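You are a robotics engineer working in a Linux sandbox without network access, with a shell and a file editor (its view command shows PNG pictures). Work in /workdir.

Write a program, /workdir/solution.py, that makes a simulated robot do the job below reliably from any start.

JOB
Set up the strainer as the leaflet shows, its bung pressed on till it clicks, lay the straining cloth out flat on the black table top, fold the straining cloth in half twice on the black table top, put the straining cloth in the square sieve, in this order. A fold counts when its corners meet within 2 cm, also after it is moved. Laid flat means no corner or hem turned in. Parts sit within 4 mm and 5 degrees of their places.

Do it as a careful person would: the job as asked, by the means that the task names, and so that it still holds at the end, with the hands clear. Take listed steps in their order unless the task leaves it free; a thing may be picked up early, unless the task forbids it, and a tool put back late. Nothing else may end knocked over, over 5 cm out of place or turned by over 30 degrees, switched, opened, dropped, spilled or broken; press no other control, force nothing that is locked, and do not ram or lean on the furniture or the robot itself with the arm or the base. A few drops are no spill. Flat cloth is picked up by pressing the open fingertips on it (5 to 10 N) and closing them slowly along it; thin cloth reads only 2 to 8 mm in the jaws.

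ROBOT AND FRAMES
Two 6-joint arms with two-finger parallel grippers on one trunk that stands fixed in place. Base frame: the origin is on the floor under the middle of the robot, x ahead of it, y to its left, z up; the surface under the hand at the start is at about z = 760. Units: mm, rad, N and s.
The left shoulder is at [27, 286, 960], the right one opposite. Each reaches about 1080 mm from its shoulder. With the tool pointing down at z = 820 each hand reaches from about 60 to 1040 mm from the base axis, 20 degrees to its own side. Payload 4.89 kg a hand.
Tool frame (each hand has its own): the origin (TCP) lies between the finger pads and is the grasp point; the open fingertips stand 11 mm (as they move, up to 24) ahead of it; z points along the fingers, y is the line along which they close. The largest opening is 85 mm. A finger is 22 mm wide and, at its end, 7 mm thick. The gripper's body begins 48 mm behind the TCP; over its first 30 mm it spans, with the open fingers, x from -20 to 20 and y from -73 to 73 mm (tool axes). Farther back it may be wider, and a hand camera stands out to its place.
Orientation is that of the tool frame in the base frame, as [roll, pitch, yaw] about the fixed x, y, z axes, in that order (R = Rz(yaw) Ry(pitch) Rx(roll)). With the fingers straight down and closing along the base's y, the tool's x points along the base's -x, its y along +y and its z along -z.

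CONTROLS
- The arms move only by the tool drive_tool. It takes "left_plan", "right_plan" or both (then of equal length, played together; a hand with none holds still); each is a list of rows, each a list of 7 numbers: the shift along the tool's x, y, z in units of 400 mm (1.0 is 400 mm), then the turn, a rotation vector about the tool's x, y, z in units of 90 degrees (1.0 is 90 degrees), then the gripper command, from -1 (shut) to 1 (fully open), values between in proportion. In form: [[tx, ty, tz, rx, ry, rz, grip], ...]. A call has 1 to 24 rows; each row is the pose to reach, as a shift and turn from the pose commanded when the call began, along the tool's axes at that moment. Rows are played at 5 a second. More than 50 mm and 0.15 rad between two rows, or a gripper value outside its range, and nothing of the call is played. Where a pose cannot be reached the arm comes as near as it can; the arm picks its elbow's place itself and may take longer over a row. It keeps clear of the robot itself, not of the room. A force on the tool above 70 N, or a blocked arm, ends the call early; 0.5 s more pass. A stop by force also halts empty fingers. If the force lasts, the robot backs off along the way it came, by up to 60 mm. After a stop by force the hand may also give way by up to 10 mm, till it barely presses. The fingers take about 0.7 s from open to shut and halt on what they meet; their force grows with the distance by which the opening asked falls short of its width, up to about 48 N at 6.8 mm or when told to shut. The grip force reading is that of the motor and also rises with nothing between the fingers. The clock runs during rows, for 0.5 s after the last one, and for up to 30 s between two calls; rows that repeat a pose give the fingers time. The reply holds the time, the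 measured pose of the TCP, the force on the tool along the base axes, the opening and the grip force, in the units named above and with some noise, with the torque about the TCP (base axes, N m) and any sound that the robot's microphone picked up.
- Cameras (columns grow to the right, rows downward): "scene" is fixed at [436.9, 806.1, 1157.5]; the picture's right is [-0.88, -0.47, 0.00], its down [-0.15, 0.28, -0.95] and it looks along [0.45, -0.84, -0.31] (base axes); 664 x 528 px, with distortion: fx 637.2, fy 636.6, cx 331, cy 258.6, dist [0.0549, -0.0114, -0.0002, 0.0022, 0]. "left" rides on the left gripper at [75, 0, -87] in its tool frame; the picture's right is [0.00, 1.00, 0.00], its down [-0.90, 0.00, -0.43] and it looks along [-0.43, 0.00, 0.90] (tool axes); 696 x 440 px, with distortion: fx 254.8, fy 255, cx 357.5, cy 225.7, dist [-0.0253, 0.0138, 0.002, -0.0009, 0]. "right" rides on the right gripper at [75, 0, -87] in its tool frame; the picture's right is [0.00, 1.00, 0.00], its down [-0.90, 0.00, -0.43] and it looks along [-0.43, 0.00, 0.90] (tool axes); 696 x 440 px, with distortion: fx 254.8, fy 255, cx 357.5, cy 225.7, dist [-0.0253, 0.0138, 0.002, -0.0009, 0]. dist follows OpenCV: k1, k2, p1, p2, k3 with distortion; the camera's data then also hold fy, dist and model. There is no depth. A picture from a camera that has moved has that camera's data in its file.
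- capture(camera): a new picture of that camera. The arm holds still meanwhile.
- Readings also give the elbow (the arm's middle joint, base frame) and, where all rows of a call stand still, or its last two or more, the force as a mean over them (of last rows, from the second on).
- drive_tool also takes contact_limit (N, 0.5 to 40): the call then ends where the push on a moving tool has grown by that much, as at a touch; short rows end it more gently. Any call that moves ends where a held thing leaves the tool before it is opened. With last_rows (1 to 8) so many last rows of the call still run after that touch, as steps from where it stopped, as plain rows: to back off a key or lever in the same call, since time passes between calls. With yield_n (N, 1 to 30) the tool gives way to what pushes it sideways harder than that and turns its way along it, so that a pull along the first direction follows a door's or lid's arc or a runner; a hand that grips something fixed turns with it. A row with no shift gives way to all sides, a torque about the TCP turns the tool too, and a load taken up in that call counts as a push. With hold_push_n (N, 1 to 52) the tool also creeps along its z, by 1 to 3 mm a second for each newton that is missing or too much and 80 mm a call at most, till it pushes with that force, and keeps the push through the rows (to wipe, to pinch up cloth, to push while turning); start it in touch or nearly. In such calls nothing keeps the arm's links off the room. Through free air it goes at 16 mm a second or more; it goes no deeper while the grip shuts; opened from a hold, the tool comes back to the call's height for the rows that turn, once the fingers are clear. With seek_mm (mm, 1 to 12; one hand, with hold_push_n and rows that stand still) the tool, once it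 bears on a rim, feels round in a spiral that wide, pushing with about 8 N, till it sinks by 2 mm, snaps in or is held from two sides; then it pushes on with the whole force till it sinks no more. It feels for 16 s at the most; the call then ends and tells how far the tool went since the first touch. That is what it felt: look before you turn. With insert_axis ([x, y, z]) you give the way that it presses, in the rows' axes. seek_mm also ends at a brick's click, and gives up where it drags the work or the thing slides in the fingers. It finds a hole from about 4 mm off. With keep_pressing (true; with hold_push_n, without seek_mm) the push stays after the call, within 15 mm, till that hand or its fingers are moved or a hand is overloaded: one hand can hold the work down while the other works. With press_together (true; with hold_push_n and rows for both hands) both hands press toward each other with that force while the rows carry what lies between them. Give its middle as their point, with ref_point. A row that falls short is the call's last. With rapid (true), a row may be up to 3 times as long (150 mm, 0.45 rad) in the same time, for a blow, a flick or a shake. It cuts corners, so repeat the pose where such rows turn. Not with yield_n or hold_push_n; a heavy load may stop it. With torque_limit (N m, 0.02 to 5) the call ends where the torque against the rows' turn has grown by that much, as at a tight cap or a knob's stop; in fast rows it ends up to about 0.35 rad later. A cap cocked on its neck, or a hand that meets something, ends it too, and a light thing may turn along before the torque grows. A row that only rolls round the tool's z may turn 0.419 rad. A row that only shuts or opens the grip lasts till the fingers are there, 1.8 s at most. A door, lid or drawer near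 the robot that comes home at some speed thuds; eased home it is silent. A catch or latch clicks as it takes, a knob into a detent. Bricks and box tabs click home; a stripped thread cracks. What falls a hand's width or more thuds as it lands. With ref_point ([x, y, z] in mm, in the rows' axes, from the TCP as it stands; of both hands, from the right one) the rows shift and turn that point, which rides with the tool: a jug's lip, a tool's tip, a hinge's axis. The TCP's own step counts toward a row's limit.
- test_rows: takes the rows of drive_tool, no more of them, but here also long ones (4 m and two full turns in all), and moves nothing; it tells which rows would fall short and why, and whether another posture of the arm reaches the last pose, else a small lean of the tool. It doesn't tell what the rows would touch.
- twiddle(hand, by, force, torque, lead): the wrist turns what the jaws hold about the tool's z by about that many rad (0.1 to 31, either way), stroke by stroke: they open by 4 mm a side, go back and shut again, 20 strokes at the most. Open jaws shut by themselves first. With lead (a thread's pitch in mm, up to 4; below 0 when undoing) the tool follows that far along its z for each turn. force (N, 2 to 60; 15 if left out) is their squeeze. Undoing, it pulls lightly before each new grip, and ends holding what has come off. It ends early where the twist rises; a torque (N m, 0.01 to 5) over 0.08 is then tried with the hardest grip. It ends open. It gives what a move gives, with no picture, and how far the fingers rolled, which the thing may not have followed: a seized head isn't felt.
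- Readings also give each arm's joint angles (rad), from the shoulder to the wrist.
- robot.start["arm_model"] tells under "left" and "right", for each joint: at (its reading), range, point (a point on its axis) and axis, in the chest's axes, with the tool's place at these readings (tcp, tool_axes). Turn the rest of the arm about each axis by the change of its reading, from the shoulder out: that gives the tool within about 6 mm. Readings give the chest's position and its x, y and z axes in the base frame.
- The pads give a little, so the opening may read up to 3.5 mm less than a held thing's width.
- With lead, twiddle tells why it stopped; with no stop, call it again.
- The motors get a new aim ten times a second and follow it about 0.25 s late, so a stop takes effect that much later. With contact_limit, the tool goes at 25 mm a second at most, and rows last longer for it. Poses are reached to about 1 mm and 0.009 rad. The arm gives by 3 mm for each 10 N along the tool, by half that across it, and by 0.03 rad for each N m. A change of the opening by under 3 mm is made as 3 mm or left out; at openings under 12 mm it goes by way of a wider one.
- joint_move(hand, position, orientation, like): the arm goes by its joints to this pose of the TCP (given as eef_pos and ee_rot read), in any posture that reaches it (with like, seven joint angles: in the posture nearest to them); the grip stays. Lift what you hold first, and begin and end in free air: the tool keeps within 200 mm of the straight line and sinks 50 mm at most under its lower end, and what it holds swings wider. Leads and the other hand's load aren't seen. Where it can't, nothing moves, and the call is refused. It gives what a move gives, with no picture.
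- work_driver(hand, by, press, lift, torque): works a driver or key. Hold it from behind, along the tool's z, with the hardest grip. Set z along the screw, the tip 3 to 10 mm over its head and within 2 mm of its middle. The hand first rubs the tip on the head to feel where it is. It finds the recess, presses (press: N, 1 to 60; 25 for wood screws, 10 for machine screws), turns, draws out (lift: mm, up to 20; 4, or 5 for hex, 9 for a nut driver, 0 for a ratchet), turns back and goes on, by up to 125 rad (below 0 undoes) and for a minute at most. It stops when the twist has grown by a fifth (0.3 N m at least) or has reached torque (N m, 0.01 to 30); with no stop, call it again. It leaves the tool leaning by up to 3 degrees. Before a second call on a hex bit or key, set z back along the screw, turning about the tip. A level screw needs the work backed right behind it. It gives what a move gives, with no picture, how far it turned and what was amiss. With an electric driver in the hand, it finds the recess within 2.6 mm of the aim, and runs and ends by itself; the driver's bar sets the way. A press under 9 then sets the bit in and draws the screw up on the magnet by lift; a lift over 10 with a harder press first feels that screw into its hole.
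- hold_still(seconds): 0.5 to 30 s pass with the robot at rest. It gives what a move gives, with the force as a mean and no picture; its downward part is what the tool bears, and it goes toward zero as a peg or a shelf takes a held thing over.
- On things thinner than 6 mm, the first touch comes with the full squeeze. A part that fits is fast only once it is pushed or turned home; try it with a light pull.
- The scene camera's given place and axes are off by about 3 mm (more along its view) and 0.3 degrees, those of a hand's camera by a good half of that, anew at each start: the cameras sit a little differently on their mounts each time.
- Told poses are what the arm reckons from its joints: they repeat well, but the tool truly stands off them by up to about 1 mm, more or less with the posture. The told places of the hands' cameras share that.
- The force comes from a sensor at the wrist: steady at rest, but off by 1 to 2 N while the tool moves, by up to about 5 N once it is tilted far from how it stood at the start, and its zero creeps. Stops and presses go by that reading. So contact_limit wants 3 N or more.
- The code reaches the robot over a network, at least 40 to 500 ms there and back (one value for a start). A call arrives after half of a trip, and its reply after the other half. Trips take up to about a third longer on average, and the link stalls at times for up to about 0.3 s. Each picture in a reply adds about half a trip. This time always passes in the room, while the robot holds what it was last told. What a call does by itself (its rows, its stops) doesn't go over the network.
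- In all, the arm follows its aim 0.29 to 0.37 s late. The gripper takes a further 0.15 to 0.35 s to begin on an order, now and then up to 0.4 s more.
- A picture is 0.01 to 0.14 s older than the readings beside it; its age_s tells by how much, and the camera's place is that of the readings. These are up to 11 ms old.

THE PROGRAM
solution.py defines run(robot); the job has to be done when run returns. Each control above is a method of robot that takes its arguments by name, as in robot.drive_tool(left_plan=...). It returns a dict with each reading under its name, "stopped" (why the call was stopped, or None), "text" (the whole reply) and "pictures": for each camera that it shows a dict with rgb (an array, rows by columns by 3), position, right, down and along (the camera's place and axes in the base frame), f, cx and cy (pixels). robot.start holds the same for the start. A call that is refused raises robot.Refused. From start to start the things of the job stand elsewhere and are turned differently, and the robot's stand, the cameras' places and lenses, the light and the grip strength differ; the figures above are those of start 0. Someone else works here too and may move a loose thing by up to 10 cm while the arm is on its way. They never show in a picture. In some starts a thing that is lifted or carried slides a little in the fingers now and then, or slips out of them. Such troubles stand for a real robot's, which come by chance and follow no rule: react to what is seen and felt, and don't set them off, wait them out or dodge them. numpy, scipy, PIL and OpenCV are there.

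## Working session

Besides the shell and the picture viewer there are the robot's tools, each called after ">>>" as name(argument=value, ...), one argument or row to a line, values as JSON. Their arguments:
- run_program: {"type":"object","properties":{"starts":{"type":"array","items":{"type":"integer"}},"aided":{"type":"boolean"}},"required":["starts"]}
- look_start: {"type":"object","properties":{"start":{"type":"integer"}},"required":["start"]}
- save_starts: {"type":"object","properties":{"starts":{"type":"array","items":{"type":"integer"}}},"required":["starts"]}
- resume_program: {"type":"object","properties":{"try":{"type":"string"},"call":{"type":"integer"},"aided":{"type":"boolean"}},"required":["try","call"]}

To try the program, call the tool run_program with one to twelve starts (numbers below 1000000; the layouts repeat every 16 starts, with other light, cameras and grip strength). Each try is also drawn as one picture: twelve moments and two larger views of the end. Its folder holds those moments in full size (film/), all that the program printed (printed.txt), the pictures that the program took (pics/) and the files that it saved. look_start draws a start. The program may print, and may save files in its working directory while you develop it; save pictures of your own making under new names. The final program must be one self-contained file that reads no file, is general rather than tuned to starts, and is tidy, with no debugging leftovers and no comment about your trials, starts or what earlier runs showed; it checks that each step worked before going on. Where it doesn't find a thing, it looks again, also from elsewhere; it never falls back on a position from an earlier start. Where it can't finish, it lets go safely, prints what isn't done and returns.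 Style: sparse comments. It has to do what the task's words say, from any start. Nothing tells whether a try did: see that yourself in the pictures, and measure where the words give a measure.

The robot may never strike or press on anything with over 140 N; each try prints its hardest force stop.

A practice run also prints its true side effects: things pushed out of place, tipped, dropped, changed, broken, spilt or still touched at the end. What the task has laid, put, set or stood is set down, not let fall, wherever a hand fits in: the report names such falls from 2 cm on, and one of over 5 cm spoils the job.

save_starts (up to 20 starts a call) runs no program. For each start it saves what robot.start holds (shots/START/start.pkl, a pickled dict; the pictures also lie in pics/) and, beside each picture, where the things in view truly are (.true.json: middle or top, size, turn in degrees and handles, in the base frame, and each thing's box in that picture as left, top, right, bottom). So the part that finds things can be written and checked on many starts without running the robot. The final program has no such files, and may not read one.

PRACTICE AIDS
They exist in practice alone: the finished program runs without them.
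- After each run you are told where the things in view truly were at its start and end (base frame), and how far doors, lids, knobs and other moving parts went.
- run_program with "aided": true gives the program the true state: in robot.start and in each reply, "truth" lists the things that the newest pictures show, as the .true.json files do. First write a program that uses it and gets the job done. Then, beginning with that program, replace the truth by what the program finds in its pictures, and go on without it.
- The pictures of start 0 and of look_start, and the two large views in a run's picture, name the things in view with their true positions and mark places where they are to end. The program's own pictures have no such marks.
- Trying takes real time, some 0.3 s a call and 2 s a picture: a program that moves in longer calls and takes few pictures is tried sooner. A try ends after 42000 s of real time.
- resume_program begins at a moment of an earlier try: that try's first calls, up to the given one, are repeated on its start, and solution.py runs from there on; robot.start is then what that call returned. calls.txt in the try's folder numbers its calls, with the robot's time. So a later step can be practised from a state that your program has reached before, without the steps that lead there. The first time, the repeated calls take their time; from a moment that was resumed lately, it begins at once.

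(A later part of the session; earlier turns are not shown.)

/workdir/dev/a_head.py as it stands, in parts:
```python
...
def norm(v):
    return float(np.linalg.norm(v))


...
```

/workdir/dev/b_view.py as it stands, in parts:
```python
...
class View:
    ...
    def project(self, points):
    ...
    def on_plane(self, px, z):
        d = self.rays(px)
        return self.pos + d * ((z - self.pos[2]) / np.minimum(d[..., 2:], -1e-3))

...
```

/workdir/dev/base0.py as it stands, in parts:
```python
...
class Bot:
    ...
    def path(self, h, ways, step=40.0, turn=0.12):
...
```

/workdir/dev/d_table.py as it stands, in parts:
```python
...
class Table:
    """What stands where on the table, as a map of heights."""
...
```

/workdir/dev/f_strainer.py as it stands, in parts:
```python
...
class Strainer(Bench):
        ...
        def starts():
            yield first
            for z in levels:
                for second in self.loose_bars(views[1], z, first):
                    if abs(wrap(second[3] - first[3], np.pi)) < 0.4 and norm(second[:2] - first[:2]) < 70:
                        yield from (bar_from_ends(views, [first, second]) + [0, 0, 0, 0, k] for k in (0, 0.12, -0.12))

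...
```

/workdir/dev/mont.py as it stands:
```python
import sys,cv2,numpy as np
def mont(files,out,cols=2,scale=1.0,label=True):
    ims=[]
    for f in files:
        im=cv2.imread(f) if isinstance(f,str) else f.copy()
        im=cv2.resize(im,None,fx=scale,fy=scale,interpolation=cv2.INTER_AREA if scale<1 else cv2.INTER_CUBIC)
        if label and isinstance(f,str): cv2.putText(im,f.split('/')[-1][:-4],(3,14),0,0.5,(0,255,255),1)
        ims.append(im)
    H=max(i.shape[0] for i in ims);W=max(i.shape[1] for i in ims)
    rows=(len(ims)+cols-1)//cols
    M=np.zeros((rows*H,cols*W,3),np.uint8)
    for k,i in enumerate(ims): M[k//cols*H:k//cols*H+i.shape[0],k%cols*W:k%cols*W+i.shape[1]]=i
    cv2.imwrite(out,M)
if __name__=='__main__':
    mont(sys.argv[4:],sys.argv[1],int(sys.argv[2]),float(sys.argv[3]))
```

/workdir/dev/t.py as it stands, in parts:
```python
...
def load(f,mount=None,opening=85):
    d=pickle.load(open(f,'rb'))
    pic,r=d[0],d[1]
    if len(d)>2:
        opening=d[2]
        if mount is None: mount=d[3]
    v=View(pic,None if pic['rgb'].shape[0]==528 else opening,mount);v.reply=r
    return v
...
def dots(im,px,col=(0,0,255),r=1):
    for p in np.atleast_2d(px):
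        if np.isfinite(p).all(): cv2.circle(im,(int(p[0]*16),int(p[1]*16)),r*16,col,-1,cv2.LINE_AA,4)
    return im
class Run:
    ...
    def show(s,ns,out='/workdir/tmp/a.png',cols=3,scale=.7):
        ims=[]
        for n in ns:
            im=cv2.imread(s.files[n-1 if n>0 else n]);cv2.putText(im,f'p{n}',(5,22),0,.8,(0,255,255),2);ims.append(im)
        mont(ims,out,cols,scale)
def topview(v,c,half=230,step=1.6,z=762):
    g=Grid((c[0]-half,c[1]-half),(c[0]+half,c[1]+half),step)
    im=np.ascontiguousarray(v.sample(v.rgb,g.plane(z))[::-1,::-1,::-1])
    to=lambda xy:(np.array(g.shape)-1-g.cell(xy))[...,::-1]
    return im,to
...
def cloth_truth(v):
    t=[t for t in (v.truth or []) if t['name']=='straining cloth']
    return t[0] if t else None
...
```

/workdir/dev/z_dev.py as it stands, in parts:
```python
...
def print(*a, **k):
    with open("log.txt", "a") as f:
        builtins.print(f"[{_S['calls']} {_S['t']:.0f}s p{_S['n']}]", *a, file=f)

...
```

```bash
cd /workdir; cat > dev/lg <<'E'
#!/bin/bash
# lg run starts... : cloth part of the logs
r=$1; shift
for s in "$@"; do echo == $s; grep -v "would fall\|stops so far\|^ \|Traceback\|^$" /workdir/runs/${r}_start$s/log.txt | awk '/quad/{f=1} f' | grep -v "truth\|corners\|>> " | sed -e 's/quad \[\[.*\]\] /Q /' -e 's/ [0-9]*s p/ p/' -e "s/[(),']//g" | cut -c1-${W:-150}; done
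E
chmod +x dev/lg; dev/lg 045 12 9 10 14 3 0
```

```text
== 12
[181 p54] Q [136. 209.  69. 177.] [2. 1. 2. 3.] 44.0 0.241 0.0
[181 p54] ACT hem [610.08 143.84] [665.53  42.37]
[181 p54] the cloth: no way to reach the cloth
[188 p56] Q [136. 210.  69. 180.] [2. 2. 2. 3.] 42.0 0.24 0.0
[188 p56] ACT hem [670.63 172.49] [798.09  14.95]
[194 p56] pinched [left 2.8 right 2.4]
[197 p56] span 192.70652105916432
[208 p59] Q [116. 276. 135. 296.] [4. 9. 7. 0.] 55.6 0.468 0.0
[208 p59] ACT pair [560.84 -37.93] [662.8 242.9]
[214 p59] pinched [right 2.4 left 2.0]
[216 p59] span 251.40722690908035
[227 p62] Q [108. 303. 225. 306.] [4. 2. 2. 5.] 54.7 0.614 0.0
[227 p62] ACT pair [356.39 -47.34] [364.7  257.15]
[233 p62] pinched [right 2.8 left 2.0]
[236 p62] span 251.52683074025327
[247 p65] Q [110. 306. 215. 296.] [19.  2.  1.  2.] 41.5 0.531 0.0
[247 p65] ACT pair [466.93 -90.9 ] [578.38 194.28]
[253 p65] pinched [right 2.0 left 2.0]
[255 p65] span 283.8934304579624
[266 p68] Q [107. 334. 245. 280.] [3. 3. 8. 4.] 15.9 0.539 0.0
[266 p68] ACT pair [479.54 160.29] [584.96 -92.38]
[272 p68] pinched [left 2.0 right 2.4]
[274 p68] span 261.81802712956164
[285 p71] Q [218. 246. 285. 286.] [7. 1. 2. 3.] 33.3 0.724 0.0
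[285 p71] ACT pair [638.53 211.73] [359.18 244.01]
[291 p71] pinched [right 2.0 left 2.0]
[294 p71] span 231.8360819317628
[305 p74] Q [258. 320. 263. 243.] [ 2. 10.  7.  5.] 14.6 0.757 0.0
[305 p74] ACT pair [694.83 -47.6 ] [696.22 255.75]
[311 p74] pinched [right 2.0 left 2.0]
[313 p74] span 250.9010694338291
[324 p77] Q [260. 289. 311. 252.] [3. 3. 1. 7.] 39.1 0.863 0.0
[324 p77] ACT pair [705.88 -44.93] [704.26 242.72]
[330 p77] pinched [right 8.4 left 2.4]
[332 p77] span 265.75880704964726
[343 p80] Q [250. 283. 260. 298.] [4. 1. 2. 6.] 42.4 0.86 0.0
[343 p80] ACT pair [705.68 -38.28] [697.48 250.7 ]
[349 p80] pinched [right 2.0 left 2.0]
[351 p80] span 251.1669060440181
[362 p83] Q [288. 271. 314. 211.] [5. 2. 1. 2.] 35.3 0.874 0.0
[362 p83] ACT pair [698.24 241.82] [388.65 195.21]
[368 p83] pinched [right 2.0 left 2.4]
[371 p83] span 255.0450769487536
<run_path>.GiveUp: no success with the cloth
== 9
[182 p54] Q [177. 127. 169. 145.] [4. 7. 1. 3.] 40.6 0.285 0.0
[182 p54] ACT hem [522.65 -20.77] [641.5  -52.57]
[182 p54] the cloth: no way to reach the cloth
[189 p56] Q [177. 131. 160. 154.] [3. 6. 3. 3.] 34.9 0.285 0.0
[189 p56] ACT bulge
[189 p56] ACT hem [522.85 -21.28] [706.58 -85.38]
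[195 p56] pinched [left 1.9 right 2.8]
[198 p56] span 257.7326037037875
[209 p59] Q [174. 116. 220. 280.] [4. 1. 1. 4.] 48.0 0.411 0.0
[209 p59] ACT pair [535.04  30.48] [373.28 180.4 ]
[215 p59] pinched [right 1.9 left 1.9]
[217 p59] span 246.59762722225685
[228 p62] Q [259. 276. 303. 307.] [2. 1. 1. 5.] 15.3 0.872 0.0
[228 p62] ACT pair [ 414.36 -129.66] [396.83 172.47]
[234 p62] pinched [right 1.6 left 1.9]
[236 p62] span 251.99920277806103
[247 p65] Q [311. 309. 305. 279.] [5. 5. 0. 1.] 13.6 0.971 0.0
[247 p65] ACT smooth
[262 p67] Q [314. 314. 316. 295.] [3. 7. 1. 6.] 6.3 0.973 0.0
[262 p67] ACT pair [ 363.44 -116.52] [344.72 170.59]
[268 p67] pinched [right 1.6 left 1.9]
[271 p67] span 229.96105307717042
[282 p70] Q [311. 317. 308. 284.] [1. 7. 1. 3.] 10.0 0.988 0.0
[282 p70] ACT smooth
[297 p72] Q [317. 316. 315. 297.] [1. 8. 1. 8.] 6.9 0.983 0.0
[297 p72] ACT pair [ 357.56 -116.75] [355.08 175.27]
[303 p72] pinched [right 1.2 left 1.9]
[306 p72] span 236.09676179219568
[317 p75] Q [312. 315. 293. 295.] [ 3.  7.  0. 12.] 10.9 0.956 0.0
[317 p75] ACT smooth
[332 p77] Q [319. 318. 314. 305.] [2. 7. 1. 6.] 6.6 0.993 0.0
[332 p77] ACT smooth
[347 p79] Q [318. 316. 317. 309.] [2. 8. 0. 3.] 7.4 0.999 0.0
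[347 p79] ACT pair [ 359.98 -123.09] [337.54 182.98]
[353 p79] pinched [right 1.6 left 1.9]
[356 p79] span 251.54863102662455
<run_path>.GiveUp: no success with the cloth
== 10
[195 p58] Q [118. 174. 179. 140.] [7. 1. 7. 2.] 33.7 0.271 0.10574018126888217
[195 p58] ACT hem [589.35 144.58] [749.56 126.48]
[195 p58] the cloth: no way to reach the cloth
[202 p60] Q [120. 173. 178. 140.] [7. 2. 7. 3.] 34.4 0.271 0.11275964391691394
[202 p60] ACT hem [588.05 143.07] [742.05 130.69]
[202 p60] the cloth: no way to reach the cloth
[209 p62] Q [118. 175. 177. 140.] [8. 1. 7. 2.] 35.0 0.271 0.1027190332326284
[209 p62] ACT bulge
[209 p62] ACT hem [589.1  143.59] [657.36 -23.81]
[215 p62] pinched [left 0.0 right 5.2]
[218 p62] the cloth: the fingers didnt get hold of the cloth
[225 p64] Q [129. 182. 169. 153.] [9. 2. 5. 2.] 38.9 0.276 0.11209439528023599
[225 p64] ACT pair [699.26 -30.06] [594.39 147.9 ]
[231 p64] pinched [right 2.4 left 1.5]
[234 p64] span 138.60184124914684
[245 p67] Q [180. 161. 139. 110.] [10.  4.  2.  1.] 29.6 0.276 0.0
[245 p67] ACT bulge
[245 p67] ACT hem [342.01 113.07] [464.78 -19.22]
[251 p67] pinched [left 0.4 right 1.5]
[254 p67] the cloth: the fingers didnt get hold of the cloth
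[261 p69] Q [209. 161.  39. 208.] [15.  6.  3.  0.] 41.5 0.304 0.0
[261 p69] ACT bulge
[261 p69] ACT hem [339.02 125.75] [309.79 -55.45]
[267 p69] pinched [left 1.3 right 4.3]
[271 p69] span 288.4801732759295
[282 p72] Q [158. 182. 164. 336.] [5. 1. 1. 9.] 16.5 0.394 0.0
[282 p72] ACT pair [ 347.46 -143.48] [341.11 171.52]
[288 p72] pinched [right 3.2 left 1.5]
[291 p72] span 288.71630603683434
[302 p75] Q [134. 344.  61. 303.] [ 2.  9.  2. 10.] 106.7 0.443 0.0
[302 p75] ACT pair [531.54  35.81] [329.98 148.81]
[308 p75] pinched [right 1.5 left 2.0]
[311 p75] span 237.28899630676244
[323 p78] Q [266. 280. 192. 305.] [8. 5. 3. 1.] 62.3 0.786 0.0
[323 p78] ACT pair [ 674.18 -109.89] [693.06 170.15]
[329 p78] pinched [right 2.4 left 2.4]
[331 p78] span 217.4522057882508
[342 p81] Q [239. 248. 262. 303.] [9. 2. 3. 3.] 28.5 0.756 0.0
[342 p81] ACT pair [ 439.96 -107.66] [410.52 184.12]
[348 p81] pinched [right 2.0 left 1.5]
[350 p81] span 235.55993489903415
[361 p84] Q [293. 291. 298. 286.] [3. 3. 2. 3.] 18.5 0.928 0.0
[361 p84] ACT smooth
<run_path>.GiveUp: no success with the cloth
== 14
[192 p58] Q [473. 678. 196. 286.] [  0. 259.  18.   2.] 211.9 0.559 0.2410394265232975
[192 p58] ACT hem [969.04 217.81] [969.7  -98.32]
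[192 p58] the cloth: no way to reach the cloth
[199 p60] Q [444. 666. 456. 726.] [  1. 192.  59. 476.] 208.3 0.494 0.18849840255591055
[199 p60] ACT hem [968.62 215.37] [ 969.45 -102.1 ]
[199 p60] the cloth: no way to reach the cloth
[206 p62] Q [ 278.  525. 1701. 2014.] [   0.   52.   37. 1735.] 168.6 0.509 0.22491349480968859
[206 p62] ACT hem [971.58 217.66] [971.33 -96.49]
[206 p62] the cloth: no way to reach the cloth
[213 p64] Q [384. 547. 211. 225.] [  1. 118.  34.   2.] 198.0 0.558 0.20141342756183744
[213 p64] ACT hem [969.02 216.25] [968.83 -99.47]
[213 p64] the cloth: no way to reach the cloth
[220 p66] Q [311. 481. 169. 218.] [ 2. 42.  1.  1.] 155.6 0.565 0.20868744098205855
[220 p66] ACT hem [969.88 217.32] [969.45 -97.59]
[220 p66] the cloth: no way to reach the cloth
[227 p68] Q [308. 517. 217. 278.] [ 1. 85. 37.  3.] 193.1 0.55 0.21263345195729538
[227 p68] ACT hem [969.14 216.61] [970.7  -99.19]
[227 p68] the cloth: no way to reach the cloth
[234 p70] Q [420. 706. 652. 924.] [  2.  86. 224. 774.] 357.0 0.491 0.18181818181818182
[234 p70] ACT hem [969.71 216.1 ] [ 969.45 -100.56]
[234 p70] the cloth: no way to reach the cloth
[241 p72] Q [ 287.  507.  831. 1098.] [  1.  30.  36. 856.] 170.7 0.512 0.18771331058020477
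[241 p72] ACT pair [1140.06  -82.91] [1019.98  220.87]
[241 p72] the cloth: no way to reach the cloth
<run_path>.Mishap: no way to reach the cloth
During handling of the above exception another exception occurred:
<run_path>.GiveUp: dev cap
== 3
[183 p54] Q [116. 221. 104. 192.] [10.  1.  2.  3.] 84.8 0.325 0.0
[183 p54] ACT pair [639.67  73.27] [889.25  12.71]
[189 p54] pinched [left 1.8 right 2.1]
[192 p54] span 248.4111105040441
[204 p57] Q [230. 289. 310. 314.] [1. 0. 0. 6.] 14.2 0.852 0.0
[204 p57] ACT pair [ 521.47 -181.13] [444.7  118.79]
[210 p57] pinched [right 1.8 left 2.1]
[212 p57] span 251.57715044636262
[223 p60] Q [307. 306. 296. 298.] [2. 4. 0. 4.] 13.9 0.962 0.0
[223 p60] ACT smooth
[238 p62] Q [314. 314. 313. 308.] [2. 3. 4. 3.] 4.0 1.001 0.0
[238 p62] ACT fold 1
[244 p62] pinched [right 2.1 left 1.8]
[246 p62] span 269.8054654140768
[256 p65] Q [158. 319. 160. 316.] [2. 1. 1. 2.] 1.9 0.517 0.0
[256 p65] ACT fold 2
[263 p65] pinched [right 3.1 left 3.8]
[265 p65] span 109.44256316884652
[275 p68] Q [161. 160. 164. 156.] [2. 5. 2. 2.] 7.3 0.268 0.0
[275 p68] ACT transfer
[282 p68] pinched [left 2.1]
[293 p71] in sieve [162.75 156.03] 0.9175509025435155 0.0 array[5.45 0.96 2.27 6.23] 13.647737158492895
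[293 p71] done: the cloth
== 0
[230 p64] Q [156. 218.  44. 191.] [2. 4. 1. 4.] 31.7 0.217 0.0
[230 p64] ACT bulge
[230 p64] ACT hem [ 698.02 -152.16] [571.11   2.1 ]
[236 p64] pinched [right 2.0 left 2.0]
[238 p64] span 202.4746492692359
[249 p67] Q [265. 305. 130. 270.] [14.  2.  1.  8.] 49.9 0.632 0.0
[249 p67] ACT pair [ 656.54 -116.4 ] [527.04 160.32]
[255 p67] pinched [right 2.4 left 2.0]
[257 p67] span 252.96184135894077
[268 p70] Q [291. 287. 263. 257.] [3. 2. 1. 1.] 13.9 0.798 0.0
[268 p70] ACT pair [ 753.79 -143.63] [753.78 145.51]
[274 p70] pinched [right 2.0 left 1.6]
[276 p70] span 238.52534131384684
[287 p73] Q [279. 282. 288. 253.] [1. 2. 3. 3.] 15.8 0.836 0.0
[287 p73] ACT pair [ 465.38 -114.81] [ 737.77 -146.38]
[293 p73] pinched [left 2.4 right 2.0]
[296 p73] span 243.9781403767428
[307 p76] Q [278. 301. 179. 297.] [5. 2. 4. 3.] 18.3 0.72 0.0
[307 p76] ACT pair [ 385.01 -153.88] [394.06 142.98]
[313 p76] pinched [right 1.6 left 2.8]
[316 p76] span 245.67693468381867
[327 p79] Q [255. 305. 131. 274.] [2. 2. 2. 4.] 24.5 0.607 0.0
[327 p79] ACT pair [652.81 -65.46] [494.01 198.91]
[333 p79] pinched [right 1.6 left 1.2]
[335 p79] span 302.4593059352922
[346 p82] Q [276. 339.  77. 286.] [ 7. 15.  4.  1.] 16.5 0.495 0.0
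[346 p82] ACT pair [518.54 -57.59] [652.34 188.04]
[352 p82] pinched [right 2.0 left 3.6]
[354 p82] span 236.84025130873187
[365 p85] Q [256. 298. 153. 288.] [ 7.  1. 12.  1.] 21.4 0.646 0.0
[365 p85] ACT pair [ 395.89 -136.84] [391.3  152.25]
[371 p85] pinched [right 1.6 left 2.8]
[374 p85] span 229.13520125080882
[385 p88] Q [262. 245. 218. 283.] [4. 1. 5. 3.] 44.8 0.69 0.0
[385 p88] ACT pair [ 395.43 -148.75] [ 651.89 -126.38]
[391 p88] pinched [right 2.0 left 1.6]
[394 p88] span 252.62556246511735
[406 p91] Q [297. 281. 281. 229.] [1. 4. 1. 8.] 22.7 0.825 0.0
[406 p91] ACT pair [ 457.62 -102.31] [ 753.35 -132.56]
[412 p91] pinched [right 2.0 left 2.0]
[415 p91] span 238.00750949800198
[427 p94] Q [219. 306. 300. 252.] [3. 3. 8. 4.] 25.0 0.776 0.0
[427 p94] ACT pair [ 736.83 -159.73] [769.32 140.79]
[433 p94] pinched [right 2.4 left 2.0]
[435 p94] span 243.7559324268973
<run_path>.GiveUp: no success with the cloth
```

```bash
cd /workdir; cat >> dev/t.py <<'E'
def stories(run,starts,cols=9,step=2.6,half=220,out='/workdir/tmp/a.png'):
    ims=[]
    for s in starts:
        r=Run(f'{run}_start{s}');a=[];last=None
        for n,m in enumerate(r.meta):
            if m.get('tag') not in ('see','sieve'): continue
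            v=r[n+1];t=cloth_truth(v)
            if t is None: continue
            K=np.array(t['own_corners'])
            if last is not None and np.abs(K-last).max()<4: continue
            last=K
            im,to=topview(v,t['centre'],half,step)
            for i,k in enumerate(K):
                p=to(v.on_plane(v.project(k),762));dots(im,p,(0,0,255),2);cv2.putText(im,str(i),(int(p[0])+3,int(p[1])-3),0,.4,(255,0,0),1)
            cv2.putText(im,f"{s} p{n+2} {t['lies_open']}",(3,12),0,.4,(0,255,255),1);a.append(im)
        if a: ims+=a+[np.zeros_like(a[0])]*((-len(a))%cols)
    mont(ims,out,cols,1)
E
dev/py <<'E'
stories('045',(12,9,10,3,0),cols=11,step=2.9,half=215)
E
```

```text
(no output)
```

View /workdir/tmp/a.png

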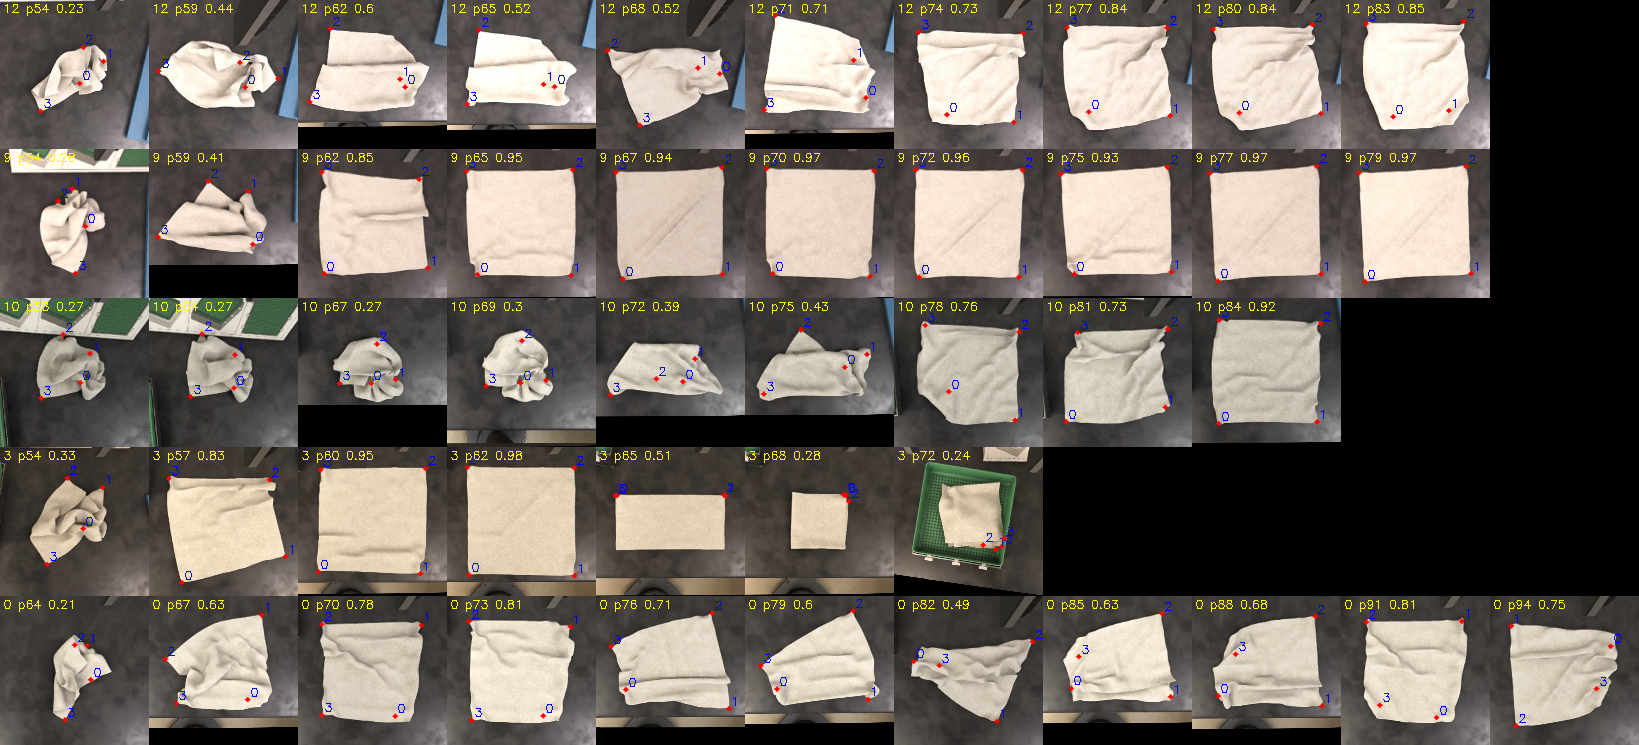

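```bash
cd /workdir; for s in 12 9 0; do echo == $s; grep -n "rapid" runs/045_start$s/calls.txt | head -3 | cut -c1-300; done; sed -n 290,303p runs/045_start12/calls.txt | cut -c1-200; cat dev/chain.py
```

```text
== 12
== 9
== 0
290 534.3 s drive_tool
291 535.1 s drive_tool
292 541.5 s drive_tool
293 542.9 s drive_tool
294 545.4 s drive_tool
295 545.4 s capture
296 546.9 s drive_tool
297 548.4 s hold_still
298 550.5 s drive_tool
299 552.6 s drive_tool
300 553.8 s drive_tool
301 557.7 s drive_tool
302 559.4 s drive_tool
303 564.9 s drive_tool
import numpy as np
def sim(rows,L,tau,drag,n=14,dt=0.001,mu=0.5,T=None):
    rows=np.array(rows,float)/1000;L/=1000;l=L/n
    ts=np.arange(len(rows))*0.2
    x=np.stack([np.full(n+1,rows[0,0]),rows[0,1]-l*np.arange(n+1)],1);v=np.zeros_like(x)
    f1=f2=rows[0].copy();first=None;back=0;low=1
    for k in range(int((ts[-1]+0.6)/dt)):
        t=k*dt;aim=np.array([np.interp(t,ts,rows[:,i]) for i in (0,1)])
        f1=f1+(aim-f1)*dt/tau;f2=f2+(f1-f2)*dt/tau
        d=np.gradient(x,axis=0);d/=np.linalg.norm(d,axis=1,keepdims=True);nn=np.stack([-d[:,1],d[:,0]],1)
        vn=(v*nn).sum(1,keepdims=True)
        v+=dt*(np.array([0,-9.81])-drag*vn*np.abs(vn)*nn-0.3*v)
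        y=x+v*dt;y[0]=f2
        for _ in range(6):
            for par in (0,1):
                i=np.arange(par,n,2);e=y[i+1]-y[i];m=np.linalg.norm(e,axis=1,keepdims=True);c=e*(1-l/m)
                w=np.where(i==0,0,.5)[:,None];y[i]+=c*w;y[i+1]-=c*(1-w)
        y[1:-1]+=0.0006*(y[2:]+y[:-2]-2*y[1:-1])
        back=max(back,y[-1,0])
        if y[:,1].min()<0:
            e=y[-1]-y[-3]
            return dict(t=round(t,2),incl=round(np.degrees(np.arctan2(e[0],-e[1]))),vx=round(v[-1,0],2),hem=round(y[-1,0]*1000),back=round(back*1000),hand=(f2*1000).round().tolist())
        v=(y-x)/dt;x=y
if __name__=='__main__':
    P={'fling1':[(520,320),(660,320),(660,320),(560,240),(460,140),(410,60),(410,60)],
       'fling2':[(520,320),(660,320),(560,240),(460,140),(410,60),(410,60)],
       'small':[(550,330),(650,330),(650,320),(560,220),(470,110),(420,50),(420,50)],
       'fast':[(550,330),(650,330),(650,315),(570,200),(470,90),(420,50),(420,50)],
       'nopulse':[(680,315),(560,240),(460,140),(410,60),(410,60)]}
    for k,r in P.items():
        for tau,drag in ((0.05,0),(0.12,0),(0.05,4),(0.12,4)):
            print(k,tau,drag,sim(r,290,tau,drag))
```

```bash
cd /workdir; for s in 12 9 0 3 10; do echo == $s; python3 - <<E
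import re
T=[l.split() for l in open('runs/045_start$s/calls.txt') if l[0].isdigit()]
T={int(t[0]):(float(t[1]),t[3]) for t in T}
for l in open('runs/045_start$s/log.txt'):
    m=re.match(r'\[(\d+) .*span (\d+)',l)
    if m:
        n=int(m.group(1));print(n,m.group(2),[round(T[k][0]-T[k-1][0],1) for k in range(n+2,n+7)])
E
done
```

```text
== 12
197 192 [1.4, 1.5, 2.3, 2.1, 1.1]
216 251 [1.3, 1.6, 1.9, 2.0, 1.2]
236 251 [1.3, 1.6, 2.0, 2.0, 1.3]
255 283 [1.3, 1.6, 2.7, 2.2, 1.2]
274 261 [1.4, 1.5, 2.0, 2.1, 1.3]
294 231 [1.5, 1.5, 2.1, 2.1, 1.2]
313 250 [1.5, 1.6, 2.3, 2.0, 1.2]
332 265 [1.3, 1.6, 2.0, 2.1, 1.2]
351 251 [1.3, 1.6, 2.7, 2.1, 1.2]
371 255 [1.3, 1.6, 2.7, 2.9, 1.2]
== 9
198 257 [1.5, 1.6, 2.0, 2.2, 1.1]
217 246 [1.8, 1.6, 2.0, 2.2, 1.2]
236 251 [1.7, 1.6, 2.0, 2.1, 1.4]
271 229 [1.5, 1.6, 2.0, 2.2, 1.3]
306 236 [1.4, 1.6, 2.0, 2.2, 1.3]
356 251 [1.5, 1.6, 2.1, 2.2, 1.3]
== 0
238 202 [1.8, 1.8, 2.0, 2.3, 1.3]
257 252 [1.6, 1.8, 2.4, 2.3, 1.3]
276 238 [1.7, 1.7, 2.3, 2.3, 1.3]
296 243 [1.8, 1.7, 2.1, 2.3, 1.3]
316 245 [1.6, 1.7, 2.1, 2.3, 1.3]
335 302 [1.8, 1.7, 2.3, 2.3, 1.3]
354 236 [1.6, 1.7, 2.4, 2.3, 1.3]
374 229 [1.6, 1.7, 3.0, 3.2, 1.4]
394 252 [1.7, 1.8, 2.2, 2.3, 1.4]
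415 238 [1.5, 1.8, 2.1, 2.3, 1.4]
435 243 [1.7, 1.7, 2.3, 2.2, 1.4]
== 3
192 248 [1.3, 1.6, 2.2, 2.2, 1.2]
212 251 [1.4, 1.6, 2.8, 3.0, 1.2]
246 269 [1.0, 1.6, 1.8, 1.6, 2.7]
265 109 [1.2, 1.6, 1.8, 1.5, 1.9]
== 10
234 138 [1.5, 1.7, 2.3, 2.4, 1.2]
271 288 [1.5, 1.6, 2.2, 2.1, 1.3]
291 288 [1.5, 1.6, 2.0, 2.2, 1.3]
311 237 [1.5, 1.7, 2.1, 2.2, 1.3]
331 217 [1.8, 1.7, 2.8, 2.3, 1.3]
350 235 [1.5, 1.6, 2.2, 2.1, 1.4]
```

```bash
cd /workdir; cat dev/m11.py; cat dev/free.py | head -30; grep -v truth runs/042*/log.txt | cut -c1-200 | head -30
```

```text
def main(robot):
    job = resumed(robot); a = job.arms
    a.asked = {h: 0.0 for h in HANDS}
    grips = {h: (at(a.tip(h) - (a.tip("left") + a.tip("right")) / 2, 0) * 0.985, a.rot(h)) for h in HANDS}
    edge = job.table.grid.xy[job.table.top][:, 0].min() - 4
    print("edge", edge)
    def ways(pts, way):
        out = {h: [] for h in HANDS}
        for h, (o, R) in grips.items():
            for x, z, lean in pts:
                T = turn(np.cross(UP, way) * lean) @ R
                out[h].append((on_tips(np.array([x, 30, TABLE + z]) + o, T), T, 0.0))
        return out
    def go(pts, way, step=20.0): a.move_all(ways(pts, way), step)
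    def report(tag):
        print(tag); peek(job, tag)
    B, F = toward(np.pi), toward(0)
    def tuck(way):
        s = way[0]; e = 500 + s * 130
        go([(e - s * 200, 310, 0), (e - s * 300, 240, 0), (e - s * 200, 170, 0), (e, 20, 0)], way)
        a.rest(3); report("tucked")
    def plain():
        go([(500, 200, 0), (740, 315, 0.45)], B); report("hang")
        go([(620, 252, 0.45), (390, 26, 0), (360, 10, 0)], B, 14.0); report("plain")
    def fling(rows, name):
        go([(450, 200, 0), (520, 320, 0.3)], B); a.rest(1); report("hang")
        a.play(ways(rows, B), rapid=True); report(name + " landed")
        go([(350, 15, 0)], B, 14.0); report(name)
    tuck(B); plain()
    tuck(B); fling([(660, 320, 0.3), (660, 320, 0.3), (560, 240, 0.3), (460, 140, 0.2), (410, 60, 0.1), (410, 60, 0.1)], "fling1")
    tuck(B); fling([(660, 320, 0.3), (560, 240, 0.3), (460, 140, 0.2), (410, 60, 0.1), (410, 60, 0.1)], "fling2")
    for lean in (0.0, 0.3, 0.5):
        print("reach", lean, [a.reaches(ways([(x, 320, lean), (x, 220, lean)], F)) for x in (edge + 30, edge, edge - 30, edge - 60)])
    go([(500, 315, 0)], F)
    tuck(F)
    go([(520, 200, 0), (400, 320, 0.5), (edge - 45, 320, 0.5)], F); report("hang")
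    go([(edge - 45, 215, 0.5)], F); report("low")
    go([(edge + 150, 90, 0.5), (edge + 290, 40, 0.2), (edge + 350, 15, 0)], F, 14.0); report("edge")
import json,numpy as np,cv2
def truth(s):
    T={}
    for c in ['scene','left','right']:
        for t in json.load(open(f'/workdir/shots/{s}/pics/000_{c}.true.json'))['things']:
            T[(t['name'],tuple(t.get('centre',t.get('top'))))]=t
    return list(T.values())
if __name__=='__main__':
  ims=[]
  for s in range(16):
    T=truth(s);g=lambda n:[t for t in T if t['name']==n]
    tb=g('black table top')[0]['top'];M=np.zeros((1600,1200),np.uint8)
    def box(c,sz,yaw,v): cv2.fillPoly(M,[cv2.boxPoints(((c[0],c[1]+800),tuple(sz[:2]),yaw)).astype(int)],v)
    box(tb,(760,1200),0,255)
    for n in ['straining pan','sieve board']: t=g(n)[0];box(t['centre'],np.array(t['size'])+(10 if 'pan' in n else 0),t['yaw'],0)
    lf=g('strainer leaflet');box(lf[0]['centre'] if lf else [tb[0]+280,tb[1]],(420,193),-90,0)
    best=[]
    for a in range(-40,50,10):
        W=cv2.warpAffine(M,cv2.getRotationMatrix2D((tb[0],tb[1]+800),a,1),(1200,1600))
        D=cv2.distanceTransform(W,cv2.DIST_C,3);best.append(int(D.max()*2))
    print(s,best)
[0 0s p0] edge 203.0
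[3 420s p0] tucked
[6 427s p1] hang
[9 436s p2] plain
[13 451s p3] tucked
[16 457s p4] hang
[18 459s p5] fling1 landed
[20 461s p6] fling1
[24 476s p7] tucked
[27 482s p8] hang
[29 484s p9] fling2 landed
[31 486s p10] fling2
[36 486s p11] reach 0.0 [True, True, True, True]
[40 486s p11] reach 0.3 [True, True, True, True]
[44 486s p11] reach 0.5 [True, True, True, True]
[48 503s p11] tucked
[51 512s p12] hang
[53 514s p13] low
[56 522s p14] edge
```

```bash
cd /workdir; dev/py <<'E'
r=Run('045_start14');r.show([57,58],cols=2,scale=1)
E
grep -v "truth\|would fall\|stops so" runs/045_start0/log.txt | awk '/quad/{exit} 1' | cut -c1-170
```

```text
[15 27s p8] pan [819.93 320.1    0.04] [-0.84 -0.39 -0.1   0.   -0.    0.  ] 0.9978858350951374 6.775474429130554
[20 35s p10] bung [611.6   17.23 772.  ] [0. 0. 1.] [-208.33 -302.86   12.  ]
[26 48s p11] recheck [ 0.29 -0.33  0.  ] 1.0
[31 56s p11] touch [ 0.02  0.44 -5.  ] [-0.4  0.4  0.7]
[32 60s p11]    >> heard: snap
[32 60s p11] pushed [  0.22   0.44 -12.8 ] [-10.9   1.5  45.4]
[38 69s p13] bung [820.2  319.45 777.63] [0. 0. 1.] [-0.02 -0.31 17.63]
[38 69s p13] recheck [ 0.39 -0.06 -0.  ] 0.9594594594594594
[38 69s p13] done: the bung
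[44 78s p16] bar [ 642.47 -409.69  775.99    1.5    -0.  ] 1.0
[46 82s p17] calibrated [ 641.72 -409.78  781.21    1.5     0.  ] [ 0.01  2.05 -5.13 -1.92  0.82  1.46] 1.0
[60 111s p20] bar [480.79   2.09 765.09   1.57  -0.  ] 1.0
[66 125s p21]    >> stopped in row 14 (left hand): the held thing left the tool; the commanded pose is now the measured one
[66 125s p21] the bars: stopped in row 14 (left hand): the held thing left the tool; the commanded pose is now the measured one
[76 139s p24] bar [780.82 126.03 765.8    0.42  -0.  ] 0.9963768115942029
[83 152s p26] recheck [-0.73  0.13  0.  ] 1.0
[83 152s p26] in hand [-1.25 -0.82  0.27] [0.22 0.08] 1.0
[85 154s p27] recheck [ 0.28 -0.03  0.  ] 1.0
[85 154s p27] in hand [ 0.15 -0.34  0.24] [0.01 0.13] 1.0
[87 161s p27] insert 0 1.6 [-0.27 -0.38 10.79] [-0.6 -0.1  0.7] [ 0.03 -0.08  0.01]
[88 163s p27]   down [-0.27 -0.58 -0.11] [-0.4 -0.5  0.8] [ 0.08 -0.12  0.  ]
[96 175s p30] bar [ 687.75 -413.56  780.63    1.5    -0.  ] 0.9601449275362319
[111 210s p33] bar [481.28   1.74 765.52   1.58  -0.  ] 1.0
[118 225s p35] recheck [-0.36  0.19  0.  ] 1.0
[118 225s p35] in hand [-0.75 -0.85  0.52] [ 0.17 -0.03] 1.0
[120 227s p36] recheck [ 0.21 -0.15 -0.  ] 1.0
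[120 227s p36] in hand [-0.15  0.46  0.18] [0.02 0.13] 1.0
[122 234s p36] insert 0 1.6 [-0.85 -0.01  9.73] [-0.4 -0.7  0.2] [ 0.11 -0.06  0.01]
[123 236s p36]   down [-0.55 -0.12  0.03] [-0.6 -0.7  1.6] [0.08 0.03 0.03]
[131 248s p39] bar [ 733.18 -416.9   780.89    1.5    -0.  ] 1.0
[145 278s p42] bar [480.98   1.93 765.5    1.58  -0.  ] 1.0
[151 293s p43]    >> stopped in row 18 (left hand): the held thing left the tool; the commanded pose is now the measured one
[151 293s p43] the bars: stopped in row 18 (left hand): the held thing left the tool; the commanded pose is now the measured one
[161 310s p46] bar [823.79 389.57 813.81   0.04   0.1 ] 0.9442379182156134
[173 338s p48] bar [488.6    1.22 765.16   1.58  -0.  ] 0.9963768115942029
[180 353s p50] recheck [0.11 0.41 0.  ] 0.9690721649484536
[180 353s p50] in hand [-1.17 -0.66 -0.05] [0.21 2.72] 1.0
[182 355s p51] recheck [-0.25 -0.19  0.  ] 0.972972972972973
[182 355s p51] in hand [ 0.8  -0.08  1.  ] [0.02 0.49] 1.0
[184 362s p51] insert 0 1.6 [-0.02 -0.35  7.12] [-0.5  0.4  1.6] [ 0.01 -0.33  0.04]
[185 364s p51]   down [-0.01 -0.15  3.62] [-0.4  0.1  2.2] [-0.02 -0.33 -0.01]
[191 373s p53] recheck [-0.24  0.13 -0.  ] 0.970873786407767
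[191 373s p53] seated? 0 [-0.32 -0.15  0.    0.01 -0.  ] 0.964
[191 373s p53] seated? 1 [-1.21 -0.65 -0.02  0.   -0.  ] 0.9710144927536232
[191 373s p53] seated? 2 [-0.08 -0.33  0.83  0.    0.  ] 0.8768115942028986
[191 373s p53] done: the bars
[195 381s p55] sieve [ 981.04 -443.02  802.58    0.94   -0.      0.01] 0.9958847736625515
[195 381s p55] sieve off [ 161.4  -763.22  -41.92] -38.01370852062083
[198 388s p56] still [ 0.04 -0.08  0.09 -0.    0.   -0.01] 1.0
[212 421s p58] sieve [491.02 142.5  794.38   0.    -0.    -0.  ] 1.0
[212 421s p58] sieve off [-328.63 -177.7   -50.12] -1.8763058053770147
[214 426s p59] still [-0.12  0.03  0.95 -0.    0.   -0.  ] 1.0
[219 436s p60] recheck [ 0.49 -1.19  0.  ] 0.96875
[221 442s p60] insert (0, 0) [ 0.59 -0.16 -0.75] [-1.   0.6 -1.1] [-0.04 -0.06  0.01]
[227 452s p62] sieve [820.83 320.46 843.72   0.05   0.    -0.  ] 1.0
[227 452s p62] sieve off [ 0.7   1.45 -0.78] 0.6217946100163939
[227 452s p62] done: the sieve
```

View /workdir/tmp/a.png

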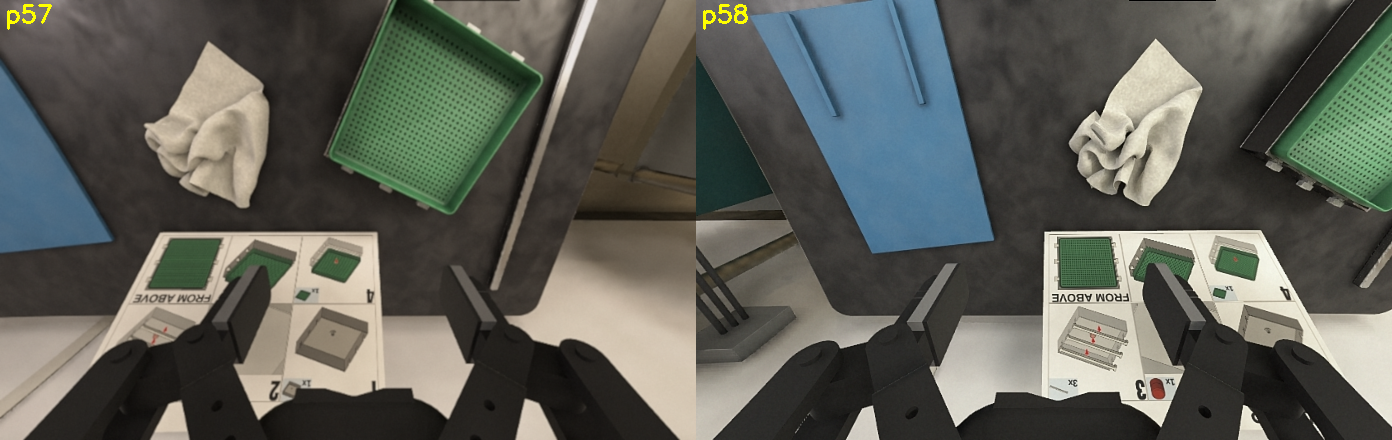

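```bash
cd /workdir; dev/py <<'E'
r=Run('045_start0');last=None
for n,m in enumerate(r.meta):
    for t in m['truth'] or []:
        if t['name']=='straining pan':
            c=np.array(t['centre'])
            if last is None or norm(c-last)>1.5: print(n+1,m['call'],m.get('tag'),c);last=c
for d in sorted(glob.glob('/workdir/runs/04[135]_*')):
    if not __import__('os').path.exists(d+'/state.pkl'): continue
    st=pickle.load(open(d+'/state.pkl','rb'));g=Table().grid;L=st['table']['leaflet']
    r=Run(d);lf=[t for m in r.meta for t in (m['truth'] or []) if 'leaflet' in t['name']]
    xy=g.xy[L>0];print(d[-11:],xy[:,0].min(),xy[xy[:,0]<xy[:,0].min()+60].mean(0).round(),lf[0]['centre'] if lf else None, g.xy[st['table']['top']][:,0].min())
r=Run('045_start14');r.show([3,4],cols=2,scale=.8)
E
```

```text
1 2 None [820. 320. 790.]
69 267 see [820. 322. 790.]
81 345 see [828. 339. 790.]
/041_start1 867.0 [899. 151.] [974.0, 144.0, 893.0] 261.0
041_start11 798.0 [833. 139.] [913.0, 155.0, 893.0] 210.0
041_start12 918.0 [948. 115.] [1027.0, 112.0, 893.0] 306.0
/041_start3 972.0 [1002.   37.] [1074.0, 44.0, 893.0] 357.0
/041_start5 969.0 [999.  64.] [1074.0, 68.0, 893.0] 351.0
043_start10 756.0 [791.  58.] [868.0, 82.0, 893.0] 210.0
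043_start12 918.0 [948. 115.] [1027.0, 112.0, 893.0] 306.0
043_start13 876.0 [906.  73.] [979.0, 80.0, 893.0] 258.0
043_start14 963.0 [992.   7.] [1065.0, 7.0, 893.0] 354.0
/043_start3 969.0 [999.  37.] [1074.0, 44.0, 893.0] 354.0
/043_start9 810.0 [840. -38.] [916.0, -45.0, 893.0] 207.0
/045_start0 960.0 [992.  22.] [1070.0, 33.0, 893.0] 354.0
045_start10 756.0 [791.  58.] [868.0, 82.0, 893.0] 213.0
045_start12 921.0 [950. 112.] [1027.0, 112.0, 893.0] 306.0
045_start14 891.0 [920. 714.] [1065.0, 7.0, 893.0] 354.0
/045_start3 969.0 [999.  37.] [1074.0, 44.0, 893.0] 354.0
/045_start9 813.0 [843. -38.] [916.0, -45.0, 893.0] 210.0
```

View /workdir/tmp/a.png

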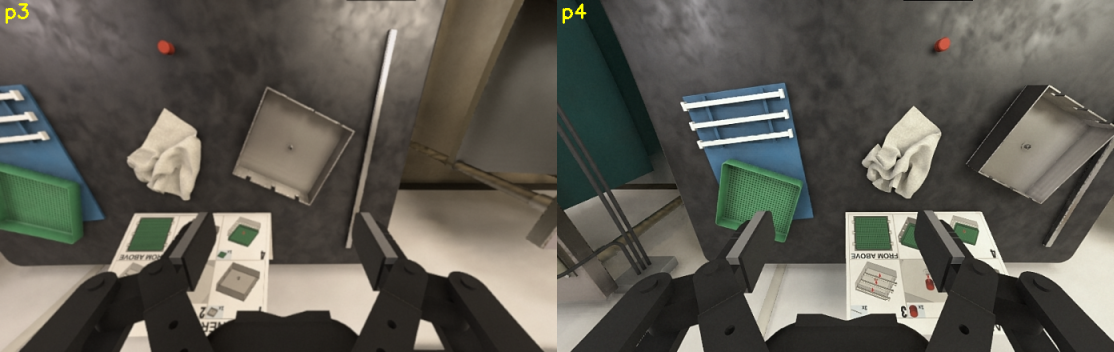

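```bash
cd /workdir; dev/py <<'E'
for d,first in (('045_start3',62),('043_start9',62),('043_start10',66)):
    r=Run(d);last=None
    for n,m in enumerate(r.meta):
        t=[t for t in m['truth'] or [] if t['name']=='straining cloth']
        if n+1>=first and t:
            K=np.array(t[0]['own_corners'])
            if last is not None and np.abs(K-last).max()<2: continue
            last=K;print(d,n+1,m.get('tag'),K.astype(int).tolist(),int(np.linalg.norm(K[:,None]-K,axis=2).max()),t[0]['lies_open'])
r=Run('045_start3');ims=[]
for n in (67,69,70,71):
    v=r[n];t=cloth_truth(v);c=v.project(np.array(t['centre']));h=70 if n!=71 else 110
    im=cv2.resize(cv2.getRectSubPix(bgr(v),(2*h,2*h),(float(c[0]),float(c[1]))),(420,420),interpolation=cv2.INTER_CUBIC);ims.append(im)
mont(ims,'/workdir/tmp/a.png',4,1)
E
```

```text
045_start3 62 None [[378, 162, 761], [376, -144, 761], [690, -143, 761], [691, 168, 761]] 443 0.98
045_start3 63 hang [[560, 208, 796], [567, -94, 798], [569, -97, 797], [560, 214, 796]] 311 0.05
045_start3 64 see [[597, 212, 763], [596, -101, 765], [598, -97, 765], [597, 216, 764]] 317 0.51
045_start3 66 hang [[573, -19, 795], [549, -18, 796], [556, -29, 809], [574, -21, 796]] 25 0.06
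045_start3 67 see [[599, -19, 764], [599, -16, 761], [580, -31, 761], [596, -21, 764]] 24 0.28
045_start3 69 lifted [[610, -21, 825], [596, -34, 822], [585, -15, 829], [602, -4, 839]] 35 0.09
045_start3 70 over [[684, 198, 908], [668, 212, 903], [685, 228, 910], [698, 207, 925]] 37 0.09
045_start3 71 sieve [[734, 223, 829], [727, 233, 814], [738, 264, 813], [753, 219, 836]] 52 0.24
043_start9 62 None [[355, -126, 765], [667, -128, 761], [658, 187, 767], [348, 180, 764]] 443 0.97
043_start9 63 hang [[555, -96, 799], [561, -97, 797], [571, 215, 800], [556, 214, 799]] 312 0.07
043_start9 64 see [[591, -96, 761], [594, -98, 763], [594, 218, 768], [593, 214, 761]] 316 0.51
043_start9 68 hang [[545, -10, 787], [538, -17, 793], [570, -16, 793], [559, -7, 789]] 32 0.07
043_start9 69 see [[601, -14, 761], [591, -18, 761], [599, -18, 770], [601, -10, 763]] 12 0.27
043_start10 66 None [[342, 180, 766], [339, -132, 761], [654, -142, 763], [656, 174, 762]] 448 0.98
043_start10 67 hang [[554, 186, 797], [551, -127, 797], [559, -132, 796], [563, 181, 800]] 318 0.07
043_start10 68 see [[592, 189, 761], [594, -127, 763], [595, -132, 765], [593, 183, 765]] 321 0.5
043_start10 72 hang [[554, -16, 790], [549, -12, 791], [540, -18, 794], [564, -15, 796]] 24 0.06
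```

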